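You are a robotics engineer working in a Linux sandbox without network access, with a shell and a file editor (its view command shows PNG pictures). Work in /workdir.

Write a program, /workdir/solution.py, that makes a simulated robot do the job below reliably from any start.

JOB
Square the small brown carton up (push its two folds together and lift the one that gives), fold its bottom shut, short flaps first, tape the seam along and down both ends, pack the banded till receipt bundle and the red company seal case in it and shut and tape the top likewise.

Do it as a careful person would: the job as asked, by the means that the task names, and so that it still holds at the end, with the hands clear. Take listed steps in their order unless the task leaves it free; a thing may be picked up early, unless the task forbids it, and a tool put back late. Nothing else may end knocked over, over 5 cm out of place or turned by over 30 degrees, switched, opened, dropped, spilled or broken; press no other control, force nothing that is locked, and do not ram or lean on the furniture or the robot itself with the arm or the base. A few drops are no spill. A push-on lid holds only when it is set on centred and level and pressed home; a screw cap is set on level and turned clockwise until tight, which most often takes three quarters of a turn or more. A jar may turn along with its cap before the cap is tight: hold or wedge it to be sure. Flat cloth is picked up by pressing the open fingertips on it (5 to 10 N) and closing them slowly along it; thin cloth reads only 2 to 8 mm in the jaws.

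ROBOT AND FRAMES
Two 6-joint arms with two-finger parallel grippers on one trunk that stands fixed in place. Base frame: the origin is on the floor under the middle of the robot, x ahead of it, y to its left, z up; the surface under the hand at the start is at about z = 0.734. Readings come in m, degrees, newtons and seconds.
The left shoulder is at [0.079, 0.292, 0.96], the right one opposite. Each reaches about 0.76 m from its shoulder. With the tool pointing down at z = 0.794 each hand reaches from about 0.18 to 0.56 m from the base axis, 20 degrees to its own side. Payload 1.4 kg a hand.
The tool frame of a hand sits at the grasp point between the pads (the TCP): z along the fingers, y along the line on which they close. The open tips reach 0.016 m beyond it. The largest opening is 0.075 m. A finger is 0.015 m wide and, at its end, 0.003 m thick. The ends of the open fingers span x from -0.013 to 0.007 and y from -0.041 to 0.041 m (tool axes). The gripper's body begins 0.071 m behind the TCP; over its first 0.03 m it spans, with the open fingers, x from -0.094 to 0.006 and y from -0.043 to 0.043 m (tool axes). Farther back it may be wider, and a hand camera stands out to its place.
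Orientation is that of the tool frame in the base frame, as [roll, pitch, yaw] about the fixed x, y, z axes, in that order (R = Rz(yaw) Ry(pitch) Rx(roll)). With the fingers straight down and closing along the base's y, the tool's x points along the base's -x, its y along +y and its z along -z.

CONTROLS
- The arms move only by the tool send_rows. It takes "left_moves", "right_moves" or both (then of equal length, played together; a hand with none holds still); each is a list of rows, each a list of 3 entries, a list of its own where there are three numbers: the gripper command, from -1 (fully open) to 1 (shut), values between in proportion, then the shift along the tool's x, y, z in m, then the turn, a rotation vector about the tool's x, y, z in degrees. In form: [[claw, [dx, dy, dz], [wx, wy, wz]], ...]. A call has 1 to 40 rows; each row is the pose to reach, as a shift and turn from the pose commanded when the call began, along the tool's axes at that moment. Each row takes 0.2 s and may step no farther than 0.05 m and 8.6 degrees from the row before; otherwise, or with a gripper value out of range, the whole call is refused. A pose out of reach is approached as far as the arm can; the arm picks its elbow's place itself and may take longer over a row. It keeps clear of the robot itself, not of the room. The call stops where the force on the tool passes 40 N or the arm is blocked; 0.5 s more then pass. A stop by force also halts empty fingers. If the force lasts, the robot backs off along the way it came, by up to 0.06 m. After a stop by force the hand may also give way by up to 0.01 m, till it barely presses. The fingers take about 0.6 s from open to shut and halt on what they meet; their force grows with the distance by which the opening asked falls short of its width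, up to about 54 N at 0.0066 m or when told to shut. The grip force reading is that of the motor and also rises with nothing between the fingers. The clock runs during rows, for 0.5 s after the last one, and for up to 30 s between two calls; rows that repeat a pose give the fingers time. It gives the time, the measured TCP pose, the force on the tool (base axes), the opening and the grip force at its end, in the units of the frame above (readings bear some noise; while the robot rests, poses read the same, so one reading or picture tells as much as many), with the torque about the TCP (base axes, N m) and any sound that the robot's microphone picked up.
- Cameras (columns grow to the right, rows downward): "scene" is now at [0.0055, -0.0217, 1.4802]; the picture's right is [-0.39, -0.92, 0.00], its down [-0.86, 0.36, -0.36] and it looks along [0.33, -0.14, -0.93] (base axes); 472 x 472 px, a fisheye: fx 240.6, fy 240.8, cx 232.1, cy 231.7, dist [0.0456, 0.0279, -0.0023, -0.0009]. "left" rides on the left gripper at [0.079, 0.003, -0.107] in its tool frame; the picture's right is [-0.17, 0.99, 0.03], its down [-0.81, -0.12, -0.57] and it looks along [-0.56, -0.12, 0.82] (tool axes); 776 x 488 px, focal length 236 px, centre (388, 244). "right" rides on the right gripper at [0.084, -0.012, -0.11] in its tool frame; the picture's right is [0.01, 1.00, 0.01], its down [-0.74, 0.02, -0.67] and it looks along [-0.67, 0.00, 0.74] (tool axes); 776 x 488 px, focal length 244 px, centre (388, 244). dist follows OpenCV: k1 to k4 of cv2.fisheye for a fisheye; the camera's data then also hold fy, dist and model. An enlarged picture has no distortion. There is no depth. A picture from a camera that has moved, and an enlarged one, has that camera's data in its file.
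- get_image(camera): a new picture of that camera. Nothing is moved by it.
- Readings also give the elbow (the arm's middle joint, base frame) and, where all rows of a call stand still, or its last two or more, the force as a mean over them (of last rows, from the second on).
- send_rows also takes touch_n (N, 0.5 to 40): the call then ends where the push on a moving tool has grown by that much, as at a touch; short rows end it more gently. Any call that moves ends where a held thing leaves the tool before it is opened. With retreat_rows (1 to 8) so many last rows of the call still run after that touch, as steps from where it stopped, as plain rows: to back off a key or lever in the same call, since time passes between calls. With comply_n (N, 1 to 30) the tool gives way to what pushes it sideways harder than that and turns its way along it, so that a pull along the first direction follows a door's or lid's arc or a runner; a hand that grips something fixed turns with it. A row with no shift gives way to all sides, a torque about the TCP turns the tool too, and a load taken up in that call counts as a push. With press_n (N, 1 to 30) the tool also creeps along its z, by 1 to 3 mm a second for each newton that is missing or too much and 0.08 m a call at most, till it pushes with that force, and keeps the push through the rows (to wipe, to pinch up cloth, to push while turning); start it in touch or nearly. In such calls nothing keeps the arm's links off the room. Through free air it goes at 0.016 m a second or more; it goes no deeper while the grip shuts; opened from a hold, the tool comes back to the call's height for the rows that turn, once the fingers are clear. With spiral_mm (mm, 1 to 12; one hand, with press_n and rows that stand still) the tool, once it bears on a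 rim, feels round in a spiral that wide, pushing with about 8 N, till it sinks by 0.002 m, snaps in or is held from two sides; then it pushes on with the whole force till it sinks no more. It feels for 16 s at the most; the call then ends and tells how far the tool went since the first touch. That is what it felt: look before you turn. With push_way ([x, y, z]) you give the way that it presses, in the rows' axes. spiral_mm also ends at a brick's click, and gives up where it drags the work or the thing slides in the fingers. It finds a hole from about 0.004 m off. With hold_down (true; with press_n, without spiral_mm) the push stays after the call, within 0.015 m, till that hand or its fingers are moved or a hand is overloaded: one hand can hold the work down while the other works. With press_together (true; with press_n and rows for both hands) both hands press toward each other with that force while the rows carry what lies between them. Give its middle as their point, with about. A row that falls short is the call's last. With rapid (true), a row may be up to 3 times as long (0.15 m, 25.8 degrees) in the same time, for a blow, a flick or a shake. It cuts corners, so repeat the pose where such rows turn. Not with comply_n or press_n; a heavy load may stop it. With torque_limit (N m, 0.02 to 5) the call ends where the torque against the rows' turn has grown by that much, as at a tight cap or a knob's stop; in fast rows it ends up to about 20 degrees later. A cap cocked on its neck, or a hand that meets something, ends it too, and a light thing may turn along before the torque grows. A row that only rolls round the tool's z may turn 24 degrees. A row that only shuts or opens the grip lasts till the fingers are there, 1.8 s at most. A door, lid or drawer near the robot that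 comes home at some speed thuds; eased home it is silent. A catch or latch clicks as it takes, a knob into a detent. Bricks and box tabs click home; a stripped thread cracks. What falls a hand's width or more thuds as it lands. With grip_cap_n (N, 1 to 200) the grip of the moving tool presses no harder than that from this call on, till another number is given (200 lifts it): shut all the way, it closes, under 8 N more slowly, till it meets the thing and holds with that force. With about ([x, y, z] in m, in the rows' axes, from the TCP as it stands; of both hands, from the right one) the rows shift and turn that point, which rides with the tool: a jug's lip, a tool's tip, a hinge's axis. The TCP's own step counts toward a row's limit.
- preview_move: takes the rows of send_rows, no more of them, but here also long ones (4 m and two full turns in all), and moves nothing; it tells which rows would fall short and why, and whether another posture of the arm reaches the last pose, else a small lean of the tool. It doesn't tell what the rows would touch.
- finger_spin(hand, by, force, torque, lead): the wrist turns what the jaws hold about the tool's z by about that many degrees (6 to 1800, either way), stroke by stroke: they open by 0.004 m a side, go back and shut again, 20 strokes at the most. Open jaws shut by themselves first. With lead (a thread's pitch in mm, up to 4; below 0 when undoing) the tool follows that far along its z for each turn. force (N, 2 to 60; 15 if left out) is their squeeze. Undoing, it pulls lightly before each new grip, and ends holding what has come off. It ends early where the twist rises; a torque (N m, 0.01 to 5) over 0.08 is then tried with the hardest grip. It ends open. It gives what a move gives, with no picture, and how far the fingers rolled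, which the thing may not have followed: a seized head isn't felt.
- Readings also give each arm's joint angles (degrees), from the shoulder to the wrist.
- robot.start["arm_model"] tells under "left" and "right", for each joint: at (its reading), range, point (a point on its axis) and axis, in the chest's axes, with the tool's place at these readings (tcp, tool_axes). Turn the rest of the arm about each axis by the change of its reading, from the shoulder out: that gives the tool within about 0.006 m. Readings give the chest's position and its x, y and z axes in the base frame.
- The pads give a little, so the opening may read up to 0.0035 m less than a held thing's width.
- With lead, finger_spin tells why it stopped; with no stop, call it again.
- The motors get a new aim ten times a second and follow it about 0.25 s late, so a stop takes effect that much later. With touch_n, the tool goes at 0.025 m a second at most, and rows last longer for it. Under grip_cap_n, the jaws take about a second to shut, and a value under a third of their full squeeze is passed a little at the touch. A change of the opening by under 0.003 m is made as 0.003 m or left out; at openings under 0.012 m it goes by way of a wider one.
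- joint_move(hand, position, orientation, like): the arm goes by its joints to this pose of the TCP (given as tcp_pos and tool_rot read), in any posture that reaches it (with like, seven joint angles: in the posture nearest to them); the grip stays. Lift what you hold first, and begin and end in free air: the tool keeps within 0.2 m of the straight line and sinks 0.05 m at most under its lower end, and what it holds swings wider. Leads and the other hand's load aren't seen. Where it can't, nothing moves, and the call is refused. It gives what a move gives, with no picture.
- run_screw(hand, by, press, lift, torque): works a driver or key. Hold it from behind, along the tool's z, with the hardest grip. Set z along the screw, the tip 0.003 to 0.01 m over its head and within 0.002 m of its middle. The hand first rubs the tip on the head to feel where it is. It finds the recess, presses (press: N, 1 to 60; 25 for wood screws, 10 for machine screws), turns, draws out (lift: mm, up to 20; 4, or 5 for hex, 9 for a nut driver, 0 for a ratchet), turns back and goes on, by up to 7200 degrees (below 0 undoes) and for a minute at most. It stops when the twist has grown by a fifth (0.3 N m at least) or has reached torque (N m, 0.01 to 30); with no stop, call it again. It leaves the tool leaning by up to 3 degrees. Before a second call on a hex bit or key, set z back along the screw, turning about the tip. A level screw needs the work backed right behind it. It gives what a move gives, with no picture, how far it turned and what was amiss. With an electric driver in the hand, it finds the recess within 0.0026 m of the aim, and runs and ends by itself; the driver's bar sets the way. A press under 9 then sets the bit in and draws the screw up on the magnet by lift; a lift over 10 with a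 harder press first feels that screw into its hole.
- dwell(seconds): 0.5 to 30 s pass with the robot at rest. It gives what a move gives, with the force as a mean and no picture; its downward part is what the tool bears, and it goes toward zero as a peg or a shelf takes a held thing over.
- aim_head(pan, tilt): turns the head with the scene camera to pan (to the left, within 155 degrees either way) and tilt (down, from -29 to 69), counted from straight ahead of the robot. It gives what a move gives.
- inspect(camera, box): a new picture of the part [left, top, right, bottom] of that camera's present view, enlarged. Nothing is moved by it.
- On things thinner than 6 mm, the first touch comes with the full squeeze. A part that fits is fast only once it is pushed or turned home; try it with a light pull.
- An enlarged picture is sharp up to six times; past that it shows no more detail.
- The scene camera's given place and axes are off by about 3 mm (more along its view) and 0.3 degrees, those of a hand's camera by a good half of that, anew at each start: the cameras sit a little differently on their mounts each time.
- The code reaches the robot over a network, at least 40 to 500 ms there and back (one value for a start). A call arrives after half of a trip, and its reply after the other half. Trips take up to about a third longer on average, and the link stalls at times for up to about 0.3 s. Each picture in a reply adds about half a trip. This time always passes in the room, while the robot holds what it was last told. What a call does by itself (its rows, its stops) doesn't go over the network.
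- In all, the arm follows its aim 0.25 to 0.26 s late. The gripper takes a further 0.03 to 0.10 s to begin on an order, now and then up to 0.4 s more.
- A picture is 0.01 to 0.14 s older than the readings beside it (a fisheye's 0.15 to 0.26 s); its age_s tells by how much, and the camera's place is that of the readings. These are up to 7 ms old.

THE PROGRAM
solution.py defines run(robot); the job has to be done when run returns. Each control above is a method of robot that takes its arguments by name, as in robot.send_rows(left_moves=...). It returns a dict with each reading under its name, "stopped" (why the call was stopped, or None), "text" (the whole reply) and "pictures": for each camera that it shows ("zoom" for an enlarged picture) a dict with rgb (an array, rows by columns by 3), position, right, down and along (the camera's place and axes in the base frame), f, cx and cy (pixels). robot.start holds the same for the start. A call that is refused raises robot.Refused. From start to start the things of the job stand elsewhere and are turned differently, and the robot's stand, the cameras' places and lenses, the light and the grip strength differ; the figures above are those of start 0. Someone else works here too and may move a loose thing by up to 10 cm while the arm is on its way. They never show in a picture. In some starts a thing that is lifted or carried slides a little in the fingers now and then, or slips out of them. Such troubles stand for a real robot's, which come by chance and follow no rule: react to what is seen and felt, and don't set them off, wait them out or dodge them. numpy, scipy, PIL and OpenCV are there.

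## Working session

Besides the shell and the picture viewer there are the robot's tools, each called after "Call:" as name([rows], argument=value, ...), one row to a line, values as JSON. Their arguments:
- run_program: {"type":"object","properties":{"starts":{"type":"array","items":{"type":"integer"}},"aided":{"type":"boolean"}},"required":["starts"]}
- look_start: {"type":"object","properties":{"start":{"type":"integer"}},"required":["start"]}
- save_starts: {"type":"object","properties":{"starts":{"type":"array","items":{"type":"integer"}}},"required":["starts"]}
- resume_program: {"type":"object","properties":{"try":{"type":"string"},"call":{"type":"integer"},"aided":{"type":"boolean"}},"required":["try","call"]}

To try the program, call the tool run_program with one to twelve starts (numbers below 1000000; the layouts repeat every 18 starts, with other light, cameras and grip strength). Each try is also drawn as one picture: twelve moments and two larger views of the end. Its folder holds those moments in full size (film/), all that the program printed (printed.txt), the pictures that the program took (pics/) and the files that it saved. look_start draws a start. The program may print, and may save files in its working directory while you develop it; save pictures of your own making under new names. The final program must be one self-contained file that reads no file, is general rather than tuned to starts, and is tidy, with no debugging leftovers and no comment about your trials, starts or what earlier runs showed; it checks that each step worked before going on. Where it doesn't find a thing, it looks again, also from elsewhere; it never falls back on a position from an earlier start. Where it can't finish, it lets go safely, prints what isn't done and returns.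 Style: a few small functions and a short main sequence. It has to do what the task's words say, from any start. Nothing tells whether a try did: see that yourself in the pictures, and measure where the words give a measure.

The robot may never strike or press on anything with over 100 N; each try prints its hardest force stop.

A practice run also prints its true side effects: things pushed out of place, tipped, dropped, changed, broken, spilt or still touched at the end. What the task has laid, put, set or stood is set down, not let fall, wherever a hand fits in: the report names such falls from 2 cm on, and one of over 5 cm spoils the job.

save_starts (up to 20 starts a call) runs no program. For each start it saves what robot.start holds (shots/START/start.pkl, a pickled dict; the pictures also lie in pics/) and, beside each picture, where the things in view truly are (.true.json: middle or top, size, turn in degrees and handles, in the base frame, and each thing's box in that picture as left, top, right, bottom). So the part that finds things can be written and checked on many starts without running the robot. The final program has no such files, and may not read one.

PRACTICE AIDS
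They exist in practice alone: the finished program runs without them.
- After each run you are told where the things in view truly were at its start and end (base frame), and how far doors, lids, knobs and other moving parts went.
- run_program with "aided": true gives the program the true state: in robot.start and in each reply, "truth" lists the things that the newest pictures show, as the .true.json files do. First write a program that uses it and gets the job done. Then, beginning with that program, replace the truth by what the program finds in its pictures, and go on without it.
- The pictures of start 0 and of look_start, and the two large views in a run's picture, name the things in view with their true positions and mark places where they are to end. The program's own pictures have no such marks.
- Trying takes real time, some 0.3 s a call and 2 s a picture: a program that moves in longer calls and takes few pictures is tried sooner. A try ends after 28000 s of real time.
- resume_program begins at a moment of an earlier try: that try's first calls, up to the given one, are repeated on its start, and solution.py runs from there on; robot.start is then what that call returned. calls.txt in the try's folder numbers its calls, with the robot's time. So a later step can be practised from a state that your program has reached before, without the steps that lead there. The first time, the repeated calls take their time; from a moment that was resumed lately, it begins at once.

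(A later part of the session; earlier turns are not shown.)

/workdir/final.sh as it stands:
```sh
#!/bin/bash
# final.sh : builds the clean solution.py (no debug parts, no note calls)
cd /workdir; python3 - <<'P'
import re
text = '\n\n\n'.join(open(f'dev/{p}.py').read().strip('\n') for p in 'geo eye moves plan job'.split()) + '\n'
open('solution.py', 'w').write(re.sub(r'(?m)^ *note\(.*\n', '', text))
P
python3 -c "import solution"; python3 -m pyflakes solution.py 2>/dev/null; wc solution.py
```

View /tmp/m.png

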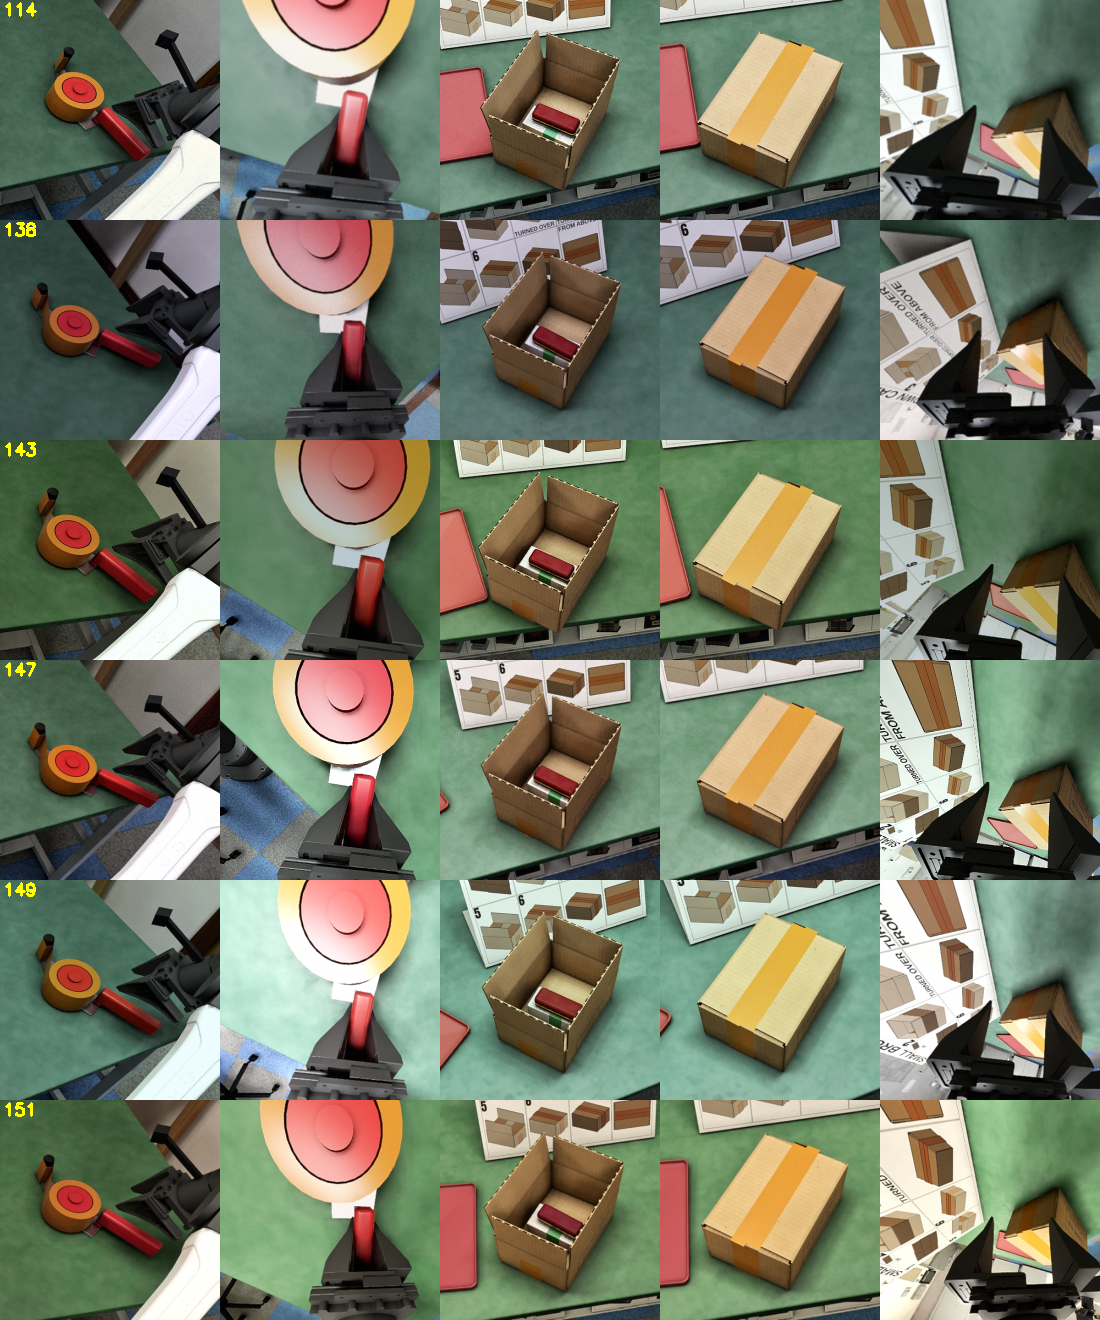

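```bash
cd /workdir && cp -r dev dev_103 && ls runs/103_start147/pics/*.png | xargs -n1 basename | tr '\n' ' '; ./final.sh; sed -n 1,290p solution.py
```

```text
000_left.png 000_right.png 000_scene.png 007_scene.png 008_left.png 009_right.png 013_scene.png 014_zoom.png 015_zoom.png 019_left.png 023_left.png 027_left.png 031_left.png 035_left.png 039_left.png 043_left.png 047_left.png 053_right.png 057_right.png 061_right.png 065_right.png 069_right.png 073_right.png 077_right.png 081_right.png 083_zoom.png 086_scene.png 087_zoom.png 088_zoom.png 089_zoom.png 092_zoom.png 105_zoom.png 106_zoom.png 109_zoom.png 112_zoom.png 115_zoom.png 119_zoom.png 122_zoom.png 134_zoom.png 135_zoom.png 137_zoom.png 146_zoom.png 148_zoom.png 150_zoom.png 159_zoom.png 162_zoom.png 170_zoom.png 172_zoom.png 180_zoom.png 181_zoom.png 183_zoom.png 207_zoom.png 208_zoom.png 210_zoom.png 218_zoom.png 220_zoom.png 223_zoom.png 240_zoom.png 242_zoom.png 250_zoom.png 252_zoom.png 260_zoom.png 261_zoom.png 263_zoom.png 279_zoom.png 280_zoom.png 281_zoom.png 283_zoom.png 291_zoom.png 293_zoom.png 297_right.png 304_zoom.png 307_left.png 309_zoom.png 312_right.png 338_zoom.png 339_zoom.png 342_right.png 345_zoom.png 347_zoom.png 352_zoom.png 353_zoom.png 355_zoom.png 364_zoom.png 366_scene.png 367_zoom.png 369_scene.png 370_zoom.png 372_scene.png 374_zoom.png 376_left.png 385_scene.png 386_zoom.png 387_zoom.png 389_zoom.png 391_left.png 396_zoom.png 401_zoom.png 402_zoom.png 404_scene.png 405_zoom.png 407_scene.png 409_zoom.png 411_left.png 420_scene.png 421_zoom.png 422_zoom.png 424_zoom.png 426_left.png 432_zoom.png 437_zoom.png 438_zoom.png 440_zoom.png 448_zoom.png 450_zoom.png 457_zoom.png 458_zoom.png 460_zoom.png 468_zoom.png 470_zoom.png 476_zoom.png 478_zoom.png 480_zoom.png 497_zoom.png 499_zoom.png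 506_zoom.png 508_zoom.png 516_zoom.png 517_zoom.png 519_zoom.png 534_zoom.png 535_zoom.png 536_zoom.png 538_zoom.png 543_right.png 549_zoom.png 552_left.png 554_zoom.png 557_right.png 582_zoom.png 583_zoom.png 586_right.png 589_zoom.png 591_zoom.png 602_zoom.png  1468  7786 64050 solution.py
"""Erects a flat carton, tapes its bottom, packs two things into it and tapes its top."""
from collections import namedtuple
from contextlib import suppress
from itertools import chain, combinations, pairwise, product

import cv2
import numpy as np
from scipy.spatial.transform import Rotation

X, Y, Z = np.eye(3)
SIDES = ('left', 'right')
WIDE, TIP = 0.075, 0.016


class Trouble(Exception):
    """A step has not worked."""


# ---------------------------------------------------------------- poses

def unit(v):
    return np.asarray(v, float) / np.linalg.norm(v)


def rot(axis, deg):
    return cv2.Rodrigues(unit(axis) * np.radians(deg))[0]


def rotvec(R):
    return np.degrees(Rotation.from_matrix(R).as_rotvec())


def pose(p=(0, 0, 0), R=np.eye(3)):
    T = np.eye(4)
    T[:3, :3], T[:3, 3] = R, p
    return T


def nudge(d):
    """The pose of a shift in mm and a turn in degrees."""
    return pose(np.divide(d[:3], 1000), cv2.Rodrigues(np.radians(d[3:]))[0])


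def axes(z, x):
    z = unit(z)
    x = unit(x - z * np.dot(x, z))
    return np.column_stack([x, np.cross(z, x), z])


def inv(T):
    return pose(-T[:3, :3].T @ T[:3, 3], T[:3, :3].T)


def at(T, p):
    return np.asarray(p, float) @ T[:3, :3].T + T[:3, 3]


def shifted(T, d):
    return pose(T[:3, 3] + d, T[:3, :3])


def above(T, height):
    return shifted(T, Z * height)


def backed(T, distance):
    return T @ pose(-Z * distance)


def blend(A, B, t):
    turn = np.radians(rotvec(A[:3, :3].T @ B[:3, :3]))
    return pose(A[:3, 3] + t * (B[:3, 3] - A[:3, 3]), A[:3, :3] @ cv2.Rodrigues(t * turn)[0])


def gap(A, B):
    return np.linalg.norm(A[:3, 3] - B[:3, 3]), np.linalg.norm(rotvec(A[:3, :3].T @ B[:3, :3]))


def tips(T):
    return at(T, Z * TIP)


def span(A, B):
    return np.linalg.norm(tips(A) - tips(B))


def hand(point, away, pitch=0, lean=0):
    """The fingertips on a point, the camera opposite to `away`: pitched toward that way, then leaned about it."""
    R = rot(away, lean) @ rot(np.cross(away, Z), pitch) @ axes(-Z, -away)
    return pose(point - R[:, 2] * TIP, R)


# ---------------------------------------------------------------- arms

BASE = {'left': np.array([0.06, 0.3, 0.96]), 'right': np.array([0.06, -0.3, 0.96])}
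LIMITS = np.array([[-148, 148], [-88, 118], [2, 175], [-88, 88], [-88, 88], [-118, 118]], float)
UPPER, FORE, BEND, WRIST, HAND = 0.264, 0.2523, 13.76, 0.074, np.array([0.0445, 0, 0.166])
STIFFNESS = np.array([80, 80, 80, 10, 10, 10])
LAG, SAG, PLAY = np.array([0.62, 1.37, 0.98, 0.7, 1.0, 0.75]), np.array([0, 0.15, 0.15, 0.25, 0, 0]), 0.19
PARKED = {'left': np.array([60, -10, 100, 80, 0, 0.]), 'right': np.array([-70, -10, 100, 80, 0, 0.])}


def joints(side, T):
    """Joint angles (pan, shoulder, elbow, pitch, yaw, roll) and the stretch, 1 at the end of the reach."""
    R = T[:3, :3]
    w = T[:3, 3] - R @ HAND - BASE[side]
    pan = np.arctan2(w[1], w[0])
    out, across = np.array([np.cos(pan), np.sin(pan), 0]), np.array([-np.sin(pan), np.cos(pan), 0])
    pitch, yaw = np.arctan2(R[:, 2] @ out, R[2, 2]) % (2 * np.pi), np.arcsin(np.clip(R[:, 2] @ across, -1, 1))
    unrolled = out * np.cos(pitch) - Z * np.sin(pitch)
    roll = np.arctan2(-unrolled @ R[:, 1], unrolled @ R[:, 0])
    r, h = w @ out - 0.02 - WRIST * np.sin(pitch), w[2] - WRIST * np.cos(pitch)
    elbow = np.arccos(np.clip((r * r + h * h - UPPER ** 2 - FORE ** 2) / (2 * UPPER * FORE), -1, 1))
    shoulder = np.arctan2(r, h) - np.arctan2(FORE * np.sin(elbow), UPPER + FORE * np.cos(elbow))
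    q = np.degrees([pan, shoulder, elbow, pitch - shoulder - elbow, yaw, roll]) + [0, 0, BEND, -BEND, 0, 0]
    return q, np.hypot(r, h) / (UPPER + FORE)


def tool(side, q):
    """The pose of the tool at these joint angles."""
    slopes = np.radians([q[1], q[1] + q[2] - BEND, q[1] + q[2] + q[3]])
    lengths, pan = np.array([UPPER, FORE, WRIST]), rot(Z, q[0])
    R = pan @ rot(Y, q[1] + q[2] + q[3]) @ rot(X, -q[4]) @ rot(Z, q[5])
    return pose(BASE[side] + pan @ [0.02 + lengths @ np.sin(slopes), 0, lengths @ np.cos(slopes)] + R @ HAND, R)


def bent(side, T, change):
    return tool(side, joints(side, T)[0] + change)


def arc(side, A, B):
    """Poses from one to the other with all joints turning evenly; they crowd at the end, for a soft stop."""
    a, b = joints(side, A)[0], joints(side, B)[0]
    return [tool(side, a + t * (b - a)) for t in (*np.linspace(0, 0.95, 9), 0.98, 0.993, 1)]


def margin(side, T):
    """Degrees left to the nearest joint limit, or their like to the robot's own body; below 0 out of reach."""
    q, stretch = joints(side, T)
    beyond = np.maximum(abs(at(T, [[0, 0, 0], [0.084, 0, -0.122], -HAND])) - [0.14, 0.38, 0.9], 0)
    body = (np.linalg.norm(beyond, axis=1) - [0.04, 0.035, 0.072]).min()
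    return min((q - LIMITS[:, 0]).min(), (LIMITS[:, 1] - q).min(), (0.975 - stretch) * 250, body * 400)


def levers(side, q, point):
    """How a point of the tool moves with each joint, in metres a radian."""
    return (np.array([at(tool(side, q + d), point) for d in np.eye(6)]) - at(tool(side, q), point)) / np.radians(1)


def loaded(side, T, force, point=(0, 0, TIP)):
    """The pose to ask for, so that the soft arm stands at T while this point of the tool pushes with the force."""
    q, stretch = joints(side, T)
    if stretch >= 1 or not np.any(force):
        return T
    return tool(side, q + np.degrees(levers(side, q, point) @ force / STIFFNESS))


def ease(side, way):
    return min(margin(side, T) for T in way)


def easiest_of(side, choices, way):
    """The first choice whose way lies well within reach, else the best."""
    tried = []
    for choice in choices:
        tried.append((ease(side, way(choice)), choice))
        if tried[-1][0] > 10:
            break
    return max(tried, key=lambda t: t[0])[1]


def easiest(side, ways):
    return easiest_of(side, ways, list)


class Rig:
    """Both arms. Poses are true ones: the joints' errors and their friction are made up for."""

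    def __init__(self, robot):
        self.robot, self.last = robot, robot.dwell(seconds=0.5)
        self.error = {s: np.zeros(9) for s in SIDES}
        self.lead = {s: np.zeros(6) for s in SIDES}
        self.jaws = {s: WIDE for s in SIDES}
        self.sent, self.goal = {}, {}
        for side in SIDES:
            self.restart(side)

    def reading(self, side):
        R = Rotation.from_euler('xyz', self.last[side + '_tool_rot'], degrees=True).as_matrix()
        return pose(self.last[side + '_tcp_pos'], R)

    def angles(self, side):
        """The joint angles with the gears' play, which the hand's weight or the last move has taken up."""
        q = joints(side, self.reading(side))[0]
        wrist = np.tanh(levers(side, q, [-0.035, 0, -0.105])[3:, 2] / 0.012)
        return q - PLAY * np.r_[self.lead[side][0] / LAG[0], 0, 0, wrist]

    def where(self, side, angles=None):
        angles = self.angles(side) if angles is None else angles
        return shifted(tool(side, angles + self.error[side][:6]), self.error[side][6:])

    def lag(self, side, T):
        """By how much the joints fall short of a pose."""
        return joints(side, T)[0] - joints(side, self.where(side))[0]

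    def opening(self, side):
        return self.last[side + '_opening']

    def restart(self, side):
        """Makes the commanded pose a known one."""
        self.sent[side] = self.reading(side)
        with suppress(self.robot.Refused):
            self.last = self.robot.joint_move(hand=side, position=self.last[side + '_tcp_pos'],
                                              orientation=self.last[side + '_tool_rot'])
        self.goal[side], self.lead[side] = self.where(side), np.zeros(6)

    def row(self, side, T):
        old, new = (joints(side, shifted(U, -self.error[side][6:]))[0] for U in (self.goal[side], T))
        self.goal[side], self.lead[side] = T, np.clip(self.lead[side] + 3 * (new - old), -LAG, LAG)
        return tool(side, np.clip(new - self.error[side][:6] + self.lead[side] - SAG, *(LIMITS + [0.5, -0.5]).T))

    def send(self, aims):
        steps = {s: [inv(self.sent[s]) @ aim[s] for aim in aims] for s in aims[0]}
        rows = {s + '_moves': [[1 - 2 * self.jaws[s] / WIDE, D[:3, 3].tolist(), rotvec(D[:3, :3]).tolist()]
                               for D in steps[s]] for s in steps}
        try:
            self.last = self.robot.send_rows(**rows)
        except self.robot.Refused as refusal:
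            self.last = dict(self.last, stopped=str(refusal))
        self.sent.update(aims[-1])
        trouble = self.last['stopped'] or 'short by' in self.last['text'] and 'an arm falls short'
        if trouble:
            for side in SIDES if self.last['stopped'] else aims[0]:
                self.restart(side)
            raise Trouble(trouble)

    def move(self, left=None, right=None, speed=0.15, spin=30):
        """Takes one hand or both through poses; lists of equal length are played together."""
        ways = {s: list(np.reshape(w, (-1, 4, 4))) for s, w in zip(SIDES, (left, right)) if w is not None}
        if min(ease(s, w) for s, w in ways.items()) < -6:
            raise Trouble('a place is out of reach')
        ways = {s: [self.goal[s], *w, w[-1]] for s, w in ways.items()}
        aims = [{s: self.sent[s] for s in ways}]
        for i in range(min(map(len, ways.values())) - 1):
            count = int(np.max([np.divide(gap(*w[i:i + 2]), (speed / 5, spin / 5)) for w in ways.values()])) + 1
            for t in np.arange(1, count + 1) / count:
                old, new = aims[-1], {s: self.row(s, blend(*w[i:i + 2], t)) for s, w in ways.items()}
                parts = int(np.max([np.divide(gap(old[s], new[s]), (0.049, 8.4)) for s in ways])) + 1
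                aims += [{s: blend(old[s], new[s], (k + 1) / parts) for s in ways} for k in range(parts)]
        for first in range(1, len(aims), 40):
            self.send(aims[first:first + 40])

    def swing(self, left=None, right=None):
        """Takes one hand or both to a pose by the joints."""
        self.move(**{s: arc(s, self.goal[s], T)[1:] for s, T in zip(SIDES, (left, right)) if T is not None}, speed=0.22, spin=40)

    def grip(self, **widths):
        """Sets the jaws. Letting a thing go may end the call early, so it is then sent again."""
        self.jaws.update(widths)
        for _ in range(2):
            with suppress(Trouble):
                return self.send([{s: self.sent[s] for s in widths}] * 3)

    def take(self, **widths):
        self.grip(**dict.fromkeys(widths, 0))
        self.check_hold(**widths)

    def require(self, fact, otherwise):
        if not fact:
            raise Trouble(otherwise)

    def check_hold(self, **widths):
        for side, width in widths.items():
            self.require(width / 4 < self.opening(side) < width + 0.012, f'the {side} hand does not hold what it should')

    def park(self, *sides):
        self.swing(**{s: tool(s, PARKED[s]) for s in sides or SIDES})


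# ---------------------------------------------------------------- shapes

LONG, SHORT, CARD, FLAP, TOP = 0.21, 0.15, 0.0037, 0.0765, 0.053
FRONT, RIGHT, BACK, LEFT = range(4)
HINGES, INWARD = (0.0505, 0.0468, 0.0505, 0.0468), (-1, -1, 1, 1)
TABLE = 0.734
CASE_SIDES = 0.3, 0.85  # the part of the rounded case's height that shows in its outline
ROLLER = np.array([0.1415, -0.051, 0.029])

# The middle of a thing, the height that it rests on and its turn. A carton stands at tip 0 and lies at tip 90;
# skew is the angle between its walls; the rest are the angles of its upper (or near) flaps and of the others.
```

```bash
cd /workdir && sed -n 290,720p solution.py
```

```text
# skew is the angle between its walls; the rest are the angles of its upper (or near) flaps and of the others.
Carton = namedtuple('Carton', 'x y z yaw tip skew front right back left under', defaults=(90, 2, 0, 0, 0, 0, 0))
Gun = namedtuple('Gun', 'x y z yaw')
Tray = namedtuple('Tray', 'x y z yaw length width height', defaults=(0, 0.26, 0.23, 0.013))
Bundle = namedtuple('Bundle', Tray._fields, defaults=(0, 0.124, 0.054, 0.042))
Case = namedtuple('Case', Tray._fields, defaults=(0, 0.095, 0.034, 0.028))


def name_of(thing):
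    return type(thing).__name__.lower()


def ground(thing):
    return pose(thing[:3], rot(Z, thing.yaw))


def is_at(thing, place, distance, turn):
    return np.all(np.less(gap(ground(thing), ground(place)), (distance, turn)))


def between(a, b, t):
    return type(a)(*np.add(a, t * np.subtract(b, a)))


def placed(thing, place, **changes):
    return thing._make(place[:4] + thing[4:])._replace(**changes)


def block(corner, *edges):
    return corner + np.array(list(product((0, 1), repeat=3))) @ np.array(edges)


def ring(radius, height):
    """Points round the axis of the gun's roll."""
    return np.array([[0.036 + radius * np.cos(a), 0.008 + radius * np.sin(a), height] for a in np.radians(range(0, 360, 15))])


def middle(carton):
    """The pose of the carton's middle: x runs along its seams, z toward its upper flaps."""
    tip, skew, under = np.radians([carton.tip, carton.skew, carton.under])
    height = (CARD + SHORT / 2 * np.sin(skew)) * abs(np.sin(tip)) + (TOP + 0.074 * np.cos(under)) * np.cos(tip)
    return ground(carton) @ pose(Z * height, rot(X, carton.tip))


def hinge(carton, flap):
    """The pose of the middle of a flap's crease, with x along it."""
    R, sign = rot(Z, carton.skew), INWARD[flap]
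    wall = pose(-X * sign * LONG / 2, R) if flap % 2 else pose(R[:, 0] * sign * SHORT / 2)
    return middle(carton) @ wall @ pose([0, sign * CARD / 2, HINGES[flap]])


def carton_shape(carton):
    pieces = []
    for flap, (width, half, angle) in enumerate(zip((LONG, SHORT) * 2, HINGES, carton[6:10])):
        T, panel = hinge(carton, flap), block([-0.5, -CARD / 2, 0], X, Y * CARD, Z)
        pieces.append(at(T, panel * [width + 0.003, 1, -2 * half]))
        for drop, turn in ((0, angle), (2 * half, 180 - carton.under)):
            pieces.append(at(T @ pose(-Z * drop, rot(X, INWARD[flap] * turn)), panel * [width - 0.004, 1, FLAP]))
    return pieces


def shape(thing):
    """The corners of the convex pieces that make up a thing."""
    if isinstance(thing, Carton):
        return carton_shape(thing)
    if not isinstance(thing, Gun):
        low, high = CASE_SIDES if isinstance(thing, Case) else (0, 1)
        return [at(ground(thing), block([-0.5, -0.5, low], X, Y, Z * (high - low)) * thing[4:])]
    roll = [*ring(0.054, 0.005), *ring(0.054, 0.053)]
    handle = block([-0.1535, -0.029, 0.016], X * 0.12, Y * 0.022, Z * 0.026)
    return [at(ground(thing), roll), at(ground(thing), handle)]


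# ---------------------------------------------------------------- pictures

CELL = 0.004
GRID = np.stack(np.meshgrid(np.arange(0.0, 0.95, CELL), np.arange(-0.95, 0.65, CELL), indexing='ij'), -1)


def camera_pose(picture):
    return pose(picture['position'], np.column_stack([picture[k] for k in ('right', 'down', 'along')]))


def project(picture, points):
    x, y, z = np.moveaxis(at(inv(picture['pose']), points), -1, 0)
    scale = 1 / np.maximum(z, 0.01)
    if picture.get('model') == 'fisheye':
        angle = np.arctan2(np.hypot(x, y), z)
        scale = angle * np.polyval([*picture['dist'][::-1], 1], angle ** 2) / (np.hypot(x, y) + 1e-9)
    return np.stack([picture['cx'] - 0.5 + picture['f'] * scale * x,
                     picture['cy'] - 0.5 + picture.get('fy', picture['f']) * scale * y], -1)


def sample(image, pixels):
    return cv2.remap(image, pixels.astype(np.float32), None, cv2.INTER_LINEAR)


def white_of(picture):
    pixels = picture['rgb'].reshape(-1, 3)
    least = pixels.min(1)
    return np.median(pixels[least >= np.percentile(least, 95)], 0)


def tints(picture):
    """Per pixel: how much redder than green, how much greener than blue, how bright."""
    rgb = cv2.GaussianBlur((picture['rgb'] / picture['white']).astype(np.float32), (0, 0), 0.7)
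    r, g, b = np.moveaxis(np.log(rgb + 0.04), -1, 0)
    return r - g, g - b, rgb.mean(-1)


def all_of(*tests):
    return np.float32(np.clip(0.5 + np.min(tests, 0) / 0.16, 0, 1))


def brown(picture):
    red, yellow, _ = tints(picture)
    return all_of(red + 0.05, yellow - 0.15, yellow - red + 0.1)


def green(picture):
    red, yellow, _ = tints(picture)
    return all_of(-red - 0.08, yellow + 0.05)


def fiery(picture):
    red, yellow, _ = tints(picture)
    return all_of(np.maximum(red - 0.33, (yellow - 0.75) / 3))


def pale(picture):
    red, yellow, light = tints(picture)
    return all_of(0.35 - red, 0.26 - yellow, light - 0.25, np.maximum(red + 0.1, light - 0.7))


def deep_red(picture):
    return all_of((tints(picture)[0] - picture['red'] - 0.27) / 2)


def colour_of(thing):
    return {Carton: brown, Gun: fiery, Tray: fiery, Bundle: pale, Case: deep_red}[type(thing)]


def silhouette(size, pixel_sets):
    mask = np.zeros(size[:2], np.uint8)
    for pixels in pixel_sets:
        cv2.fillConvexPoly(mask, cv2.convexHull(np.round(pixels).astype(np.int32)), 1)
    return mask


def opened(mask, size):
    return cv2.morphologyEx(np.uint8(mask), cv2.MORPH_OPEN, np.ones((size, size))) > 0


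def grown(mask, size):
    return cv2.dilate(np.uint8(mask), np.ones((size, size)))


def covered_by(picture, pieces):
    return silhouette(picture['rgb'].shape, [project(picture, piece) for piece in pieces]) > 0


def from_above(picture, image, level):
    return sample(image, project(picture, np.dstack([GRID, np.full(GRID.shape[:2], level)])))


def cells(points):
    return (points[..., :2] - GRID[0, 0])[..., ::-1] / CELL


def shadows(picture, thing):
    """The cells of the table that the corners of a thing hide from the camera."""
    eye = picture['pose'][:3, 3]
    return [cells(eye + (p - eye) * (thing.z - eye[2]) / (p[:, 2:] - eye[2])) for p in shape(thing)]


def search(picture, guess, turns, radius):
    """The thing, turned and moved by about the radius at most, to where on the table it covers its colour best."""
    seen, height, found = from_above(picture, colour_of(guess)(picture), guess.z), picture['pose'][2, 3], [(0, guess)]
    seen *= grown(table_top(picture, guess.z)[0], 41)
    seen *= np.clip(2 - np.linalg.norm(GRID - guess[:2], axis=-1) / radius, 0, 1)
    for turn in turns:
        thing = guess._replace(yaw=guess.yaw + turn)
        pieces = shadows(picture, thing)
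        corner, size = np.vstack(pieces).min(0) - 5, np.ptp(np.vstack(pieces), axis=0)[::-1] + 11
        if (size >= seen.shape).any():
            continue
        mask = silhouette(size.astype(int), [p - corner for p in pieces])
        pattern = (2.0 * mask - grown(mask, 9)).astype(np.float32)
        _, score, _, spot = cv2.minMaxLoc(cv2.matchTemplate(seen, pattern, cv2.TM_CCORR))
        dy, dx = (spot - corner) * CELL * (height - np.vstack(shape(thing))[:, 2].mean()) / (height - thing.z)
        found.append((score / mask.sum(), thing._replace(x=thing.x + dx, y=thing.y + dy)))
    return max(found)[1]


def table_top(picture, level):
    """The cells of the whole table top, and those where it is bare."""
    bare, red = opened(from_above(picture, green(picture), level) > 0.5, 3), from_above(picture, tints(picture)[0], level)
    parts = cv2.connectedComponents(np.uint8(opened(bare & (red * bare.sum() < red[bare].sum() / 2), 9)))[1]
    sizes = np.bincount(parts[parts > 0], minlength=1)
    large = np.argwhere(sizes[parts] > sizes.max() / 5)
    if not len(large):
        raise Trouble('the table is not in view')
    return silhouette(bare.shape, [large[:, ::-1]]), bare


def outline(picture, pieces):
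    """Points on the rim of the shape as it is seen: weights of its corners, and outward normals."""
    pixels = [project(picture, piece) for piece in pieces]
    mask, corners, first = silhouette(picture['rgb'].shape, pixels), np.vstack(pixels), 0
    pick, weights, normals = np.eye(len(corners)), [], []
    for piece in pixels:
        hull = first + cv2.convexHull(piece.astype(np.float32), returnPoints=False)[:, 0]
        first += len(piece)
        for a, b in zip(hull, np.roll(hull, -1)):
            edge = corners[b] - corners[a]
            count = min(int(np.hypot(*edge) / 6 + 0.3), 100)
            weights += [pick[a] + (pick[b] - pick[a]) * (k + 0.5) / count for k in range(count)]
            normals += [unit(edge[::-1] * [1, -1] + 1e-9)] * count
    weights, normals = np.array(weights), np.array(normals)
    outer = sample(1 - mask, (weights @ corners + 2 * normals)[None])[0] > 0
    return weights[outer], normals[outer]


def edges(picture, seen, pieces, reach):
    """Where the colour ends, near each point of the shape's rim that shows such an end."""
    weights, normals = outline(picture, pieces)
    points, steps = project(picture, weights @ np.vstack(pieces)), np.arange(-reach - 4, reach + 5)
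    profile = sample(seen, points[:, None] + normals[:, None] * steps[:, None])
    last = np.clip(np.cumsum(profile - 0.5, 1).argmax(1), 3, len(steps) - 5)
    near = np.take_along_axis(profile, last[:, None] + np.arange(-3, 5), 1)
    clear = near[:, :3].mean(1) - near[:, -3:].mean(1) > 0.4
    offsets = steps[last] - 1.5 + near[:, 2:6].sum(1)
    return weights[clear], normals[clear], (points + normals * offsets[:, None])[clear], len(points)


def refine(scene, colour, guess, spread, reaches, more=lambda views: []):
    """Fits numbers, within about their spread of the guess, till the rim of the pieces lies on that of the colour
    in all views; scene(numbers) gives the views and the pieces. Also gives the share of the rim that then does."""
    def errors(x):
        views, pieces = scene(x)
        return np.concatenate([*(((project(view, weights @ np.vstack(pieces)) - targets) * normals).sum(1)
                                 for view, (weights, normals, targets, _) in zip(views, found)), more(views)])

    x, seen = np.array(guess, float), [colour(view) for view in scene(guess)[0]]
    free = np.flatnonzero(spread)
    steps = np.diag(spread)[free]
    for reach in reaches:
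        views, pieces = scene(x)
        found = [edges(view, s, pieces, reach) for view, s in zip(views, seen)]
        miss, change = errors(x), np.zeros(len(free))
        slope = np.array([errors(x + step / 100) - miss for step in steps]) * 100
        for _ in range(10):
            trust = slope * 0.1 / (1 + ((miss + change @ slope) * 5 / reach) ** 2)
            change = -np.linalg.solve(trust @ slope.T + np.eye(len(free)), trust @ miss + (x - guess)[free] / steps.sum(1))
        x += change @ steps
    return x, (abs(errors(x)[:sum(len(f[0]) for f in found)]) < 3).sum() / max(1, sum(f[3] for f in found))


def leeway(thing):
    """How far each number of a thing may be off."""
    spread = [0.03, 0.03, 0, 12]
    if isinstance(thing, Carton):
        return spread + [0, 15 * (thing.skew > 5 and not thing.under)] + ([0] * 5 if thing.tip else [8, 1, 8 * (thing.back < 30), 1, 0])
    return (spread + [0.006, 0.003, 0.002])[:len(thing)]


def fit(picture, guess):
    """How well the guess is borne out, the share of the thing's rim that is seen, and the thing as it lies."""
    def scene(x):
        return [picture], shape(guess._make(x))

    x, share = refine(scene, colour_of(guess), np.array(guess), leeway(guess), (60, 45, 30, 20, 12, 8, 6))
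    return share - np.linalg.norm((x - guess)[:4] / [1, 1, 1, 300]), share, guess._make(x)


def like_spots(pictures):
    """Spots that two pictures show alike: the numbers of the two pictures, and the ray to the spot in each."""
    marks = [cv2.SIFT_create(1500).detectAndCompute(p['rgb'], None) for p in pictures]
    rays = [[unit([k.pt[0] + 0.25 - p['cx'], k.pt[1] + 0.25 - p['cy'], p['f']]) for k in keys]
            for p, (keys, _) in zip(pictures, marks)]
    spots = [((i, j), (rays[i][best.queryIdx], rays[j][best.trainIdx]))
             for i, j in combinations(range(len(pictures)), 2)
             for best, second in cv2.BFMatcher().knnMatch(marks[i][1], marks[j][1], k=2)
             if best.distance < 0.7 * second.distance]
    pairs, rays = map(np.array, zip(*spots))
    off_the_hand = np.linalg.norm(rays[:, 0] - rays[:, 1], axis=1) > 0.02
    return pairs[off_the_hand], rays[off_the_hand]


def ray_misses(views, pairs, rays):
    """By how much the two rays to each spot miss each other, in thirds of a pixel."""
    poses = np.array([view['pose'] for view in views])[pairs]
    rays = np.einsum('nkij,nkj->nki', poses[..., :3, :3], rays)
    normals = np.cross(poses[:, :1, :3, 3] - poses[:, 1:, :3, 3], rays)
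    return 720 * (normals[:, 0] * rays[:, 1]).sum(1) / (np.linalg.norm(normals, axis=(1, 2)) + 1e-9)


class Eye:
    """The three cameras, with their poses corrected."""

    def __init__(self, rig):
        self.rig, self.robot = rig, rig.robot
        self.robot.aim_head(pan=-15, tilt=60)
        rig.last = self.robot.dwell(seconds=1)
        self.wide = {name: self.robot.get_image(camera=name)['pictures'][name] for name in ('scene', *SIDES)}
        self.mount = {s: inv(rig.reading(s)) @ camera_pose(self.wide[s]) for s in SIDES}
        self.white = {name: white_of(picture) for name, picture in self.wide.items()}
        self.error, self.red = {name: np.zeros(6) for name in self.wide}, 0

    def corrected(self, picture):
        name = picture['name']
        T = self.rig.where(name, picture['angles']) @ self.mount[name] if name in SIDES else camera_pose(picture)
        error = nudge(self.error[name])
        T = T @ error if name in SIDES else pose(T[:3, 3]) @ error @ pose(R=T[:3, :3])
        return dict(picture, pose=T, white=self.white[name], red=self.red)

    def picture(self, name='scene'):
        self.rig.last = self.robot.dwell(seconds=0.5)
        picture = self.robot.get_image(camera=name)['pictures'][name]
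        return self.corrected(dict(picture, name=name, angles=name in SIDES and self.rig.angles(name)))

    def zoom(self, *things):
        wide = self.wide['scene']
        pixels = project(dict(wide, pose=camera_pose(wide)), np.vstack(sum(map(shape, things), [])))
        half = max(np.ptp(pixels, axis=0).max() * 0.56 + 8, 45)
        centre = np.clip((pixels.min(0) + pixels.max(0)) / 2, half, len(wide['rgb']) - 1 - half)
        reply = self.robot.inspect(camera='scene', box=[int(v) for v in (*(centre - half), *(centre + half))])
        return self.corrected(dict(reply['pictures']['zoom'], name='scene'))

    def outlooks(self, side, thing):
        """Postures from which a hand's camera sees a flat thing."""
        corners = np.vstack(shape(thing))
        for ahead, aside, roll, distance in product((-0.2, 0.15, 0.5, 1), (-1.5, -1, -0.5, 0, 0.5, 1),
                                                    range(60, 301, 30), (0.26, 0.31, 0.38)):
            R = axes([ahead, aside, -1], rot(Z, roll) @ X)
            view = R @ unit([-0.45, 0, 1])
            T = pose(thing[:3] - view * distance - R @ self.mount[side][:3, 3], R)
            pixels = project(dict(self.wide[side], pose=T @ self.mount[side]), corners)
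            if view[2] < -0.5 and (pixels > 0).all(1).mean() > 0.85 and margin(side, T) > 10 and T[2, 3] > thing.z + 0.12:
                yield joints(side, T)[0]

    def look_round(self, side, thing, count):
        """Pictures of a thing from a hand's camera, in postures as unlike as may be."""
        choices, chosen, pictures = list(self.outlooks(side, thing)), [PARKED[side]], []
        while len(chosen) <= min(count, len(choices)):
            chosen.append(max(choices, key=lambda q: np.linalg.norm(q - np.array(chosen), axis=1).min()))
        for q in sorted(chosen[1:], key=lambda q: q[5]):
            with suppress(Trouble):
                self.rig.swing(**{side: tool(side, q)})
            pictures.append(self.picture(side))
        self.rig.park(side)
        return pictures

    def overviews(self):
        """Pictures of the table: from the head, then from either hand."""
        yield self.picture()
        for side, pan in zip(SIDES, (-25, 25)):
            self.rig.swing(**{side: tool(side, [pan, 5, 85, 75, 0, 0])})
            picture = self.picture(side)
            self.rig.park(side)
            yield picture

    def find(self, guesses, turns):
        """The likeliest of the guesses, fitted to the thing as it is now. Where none fits, the table is searched."""
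        searches = ([search(picture, guess, turns, 0.25) for guess in guesses] for picture in self.overviews())
        fits = []
        for found, enough in zip(chain([guesses], searches), (0.6, 0.55, 0.5, 0.45)):
            picture = self.zoom(*found)
            fits += [fit(picture, guess) for guess in found]
            _, share, thing = max(fits)
            if share > enough:
                return thing
        raise Trouble(f'the {name_of(thing)} is not to be seen as it should be')

    def still_there(self, thing):
        _, share, seen = fit(self.zoom(thing), thing)
        return share > 0.25 and is_at(seen, thing, 0.005, 3)

    def seen_grip(self, grip):
        """The right hand's pose on the gun, as the roll's red hub shows it."""
        def held(x):
            return pose([*x[:2], 0]) @ grip @ pose(R=rot(Y, x[2]))

        def scene(x):
            return [dict(picture, pose=held(x) @ self.mount['right'])], [ring(0.037, 0.055)]

        def hub(view):
            red = tints(view)[0]
            return all_of((red - 0.7 * np.median(red[covered_by(view, [ring(0.03, 0.055)])])) / 3)

        picture = self.picture('right')
        x, share = refine(scene, hub, np.zeros(3), [0.01, 0.003, 8], (40, 25, 12, 6))
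        return held(x * [1, 0, 1]) if share > 0.4 else grip

    def balance(self, pictures, carton):
        """Sets each camera's white by the colour of the card; the head's, which has white paper in view, only half way."""
        for name in self.white:
            card = [p['rgb'][covered_by(p, shape(carton))] for p in pictures if p['name'] == name]
            white = np.median(np.vstack(card), 0) / [0.88, 0.76, 0.53]
            self.white[name] = white if name in SIDES else (white + self.white[name]) / 2

    def calibrate(self, pictures, carton):
        """Finds the errors of the arms and cameras, and the table's height, from pictures of the flat carton."""
        def scene(x):
            self.rig.error.update(left=x[4:13], right=x[13:22])
            self.error.update(left=x[22:28], right=x[28:34], scene=x[34:40])
            return [self.corrected(p) for p in pictures], shape(Carton(*x[:4]))

        self.balance(pictures, carton)
        spots, arm = like_spots(pictures), [3] * 6 + [0.008, 0.005, 0.004]
        spread = np.r_[0.02, 0.02, 0.012, 5, arm, arm, np.repeat([1.2, 0.12, 1.2, 0.12, 2.5, 0.25], 3)]
        x, share = refine(scene, brown, np.r_[carton[:4], np.zeros(36)], spread, (70, 50, 30, 14, 8, 5),
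                          lambda views: ray_misses(views, *spots))
        scene(x)
        return Carton(*x[:4]), share


# ---------------------------------------------------------------- moves on the carton

PITCHES, CREASING = (20, 30, 40, 50, 60), (15, 30, 46, 33, 20)


def hovering(way, height):
    return [above(way[0], height), *way, above(way[-1], height)]


def slide(job, carton, place):
    """Drags, under the fingertips, that end of the flat carton which is the farther from its place."""
    ends = ([at(ground(state), [along, 0, 2 * CARD]) for state in (carton, place)] for along in (0.12, -0.12))
    start, end = max(ends, key=lambda pair: np.linalg.norm(pair[1] - pair[0]))
    away, push = unit((start - BASE['right']) * [1, 1, 0]), 2.5 * unit(end - start) - 5 * Z
```

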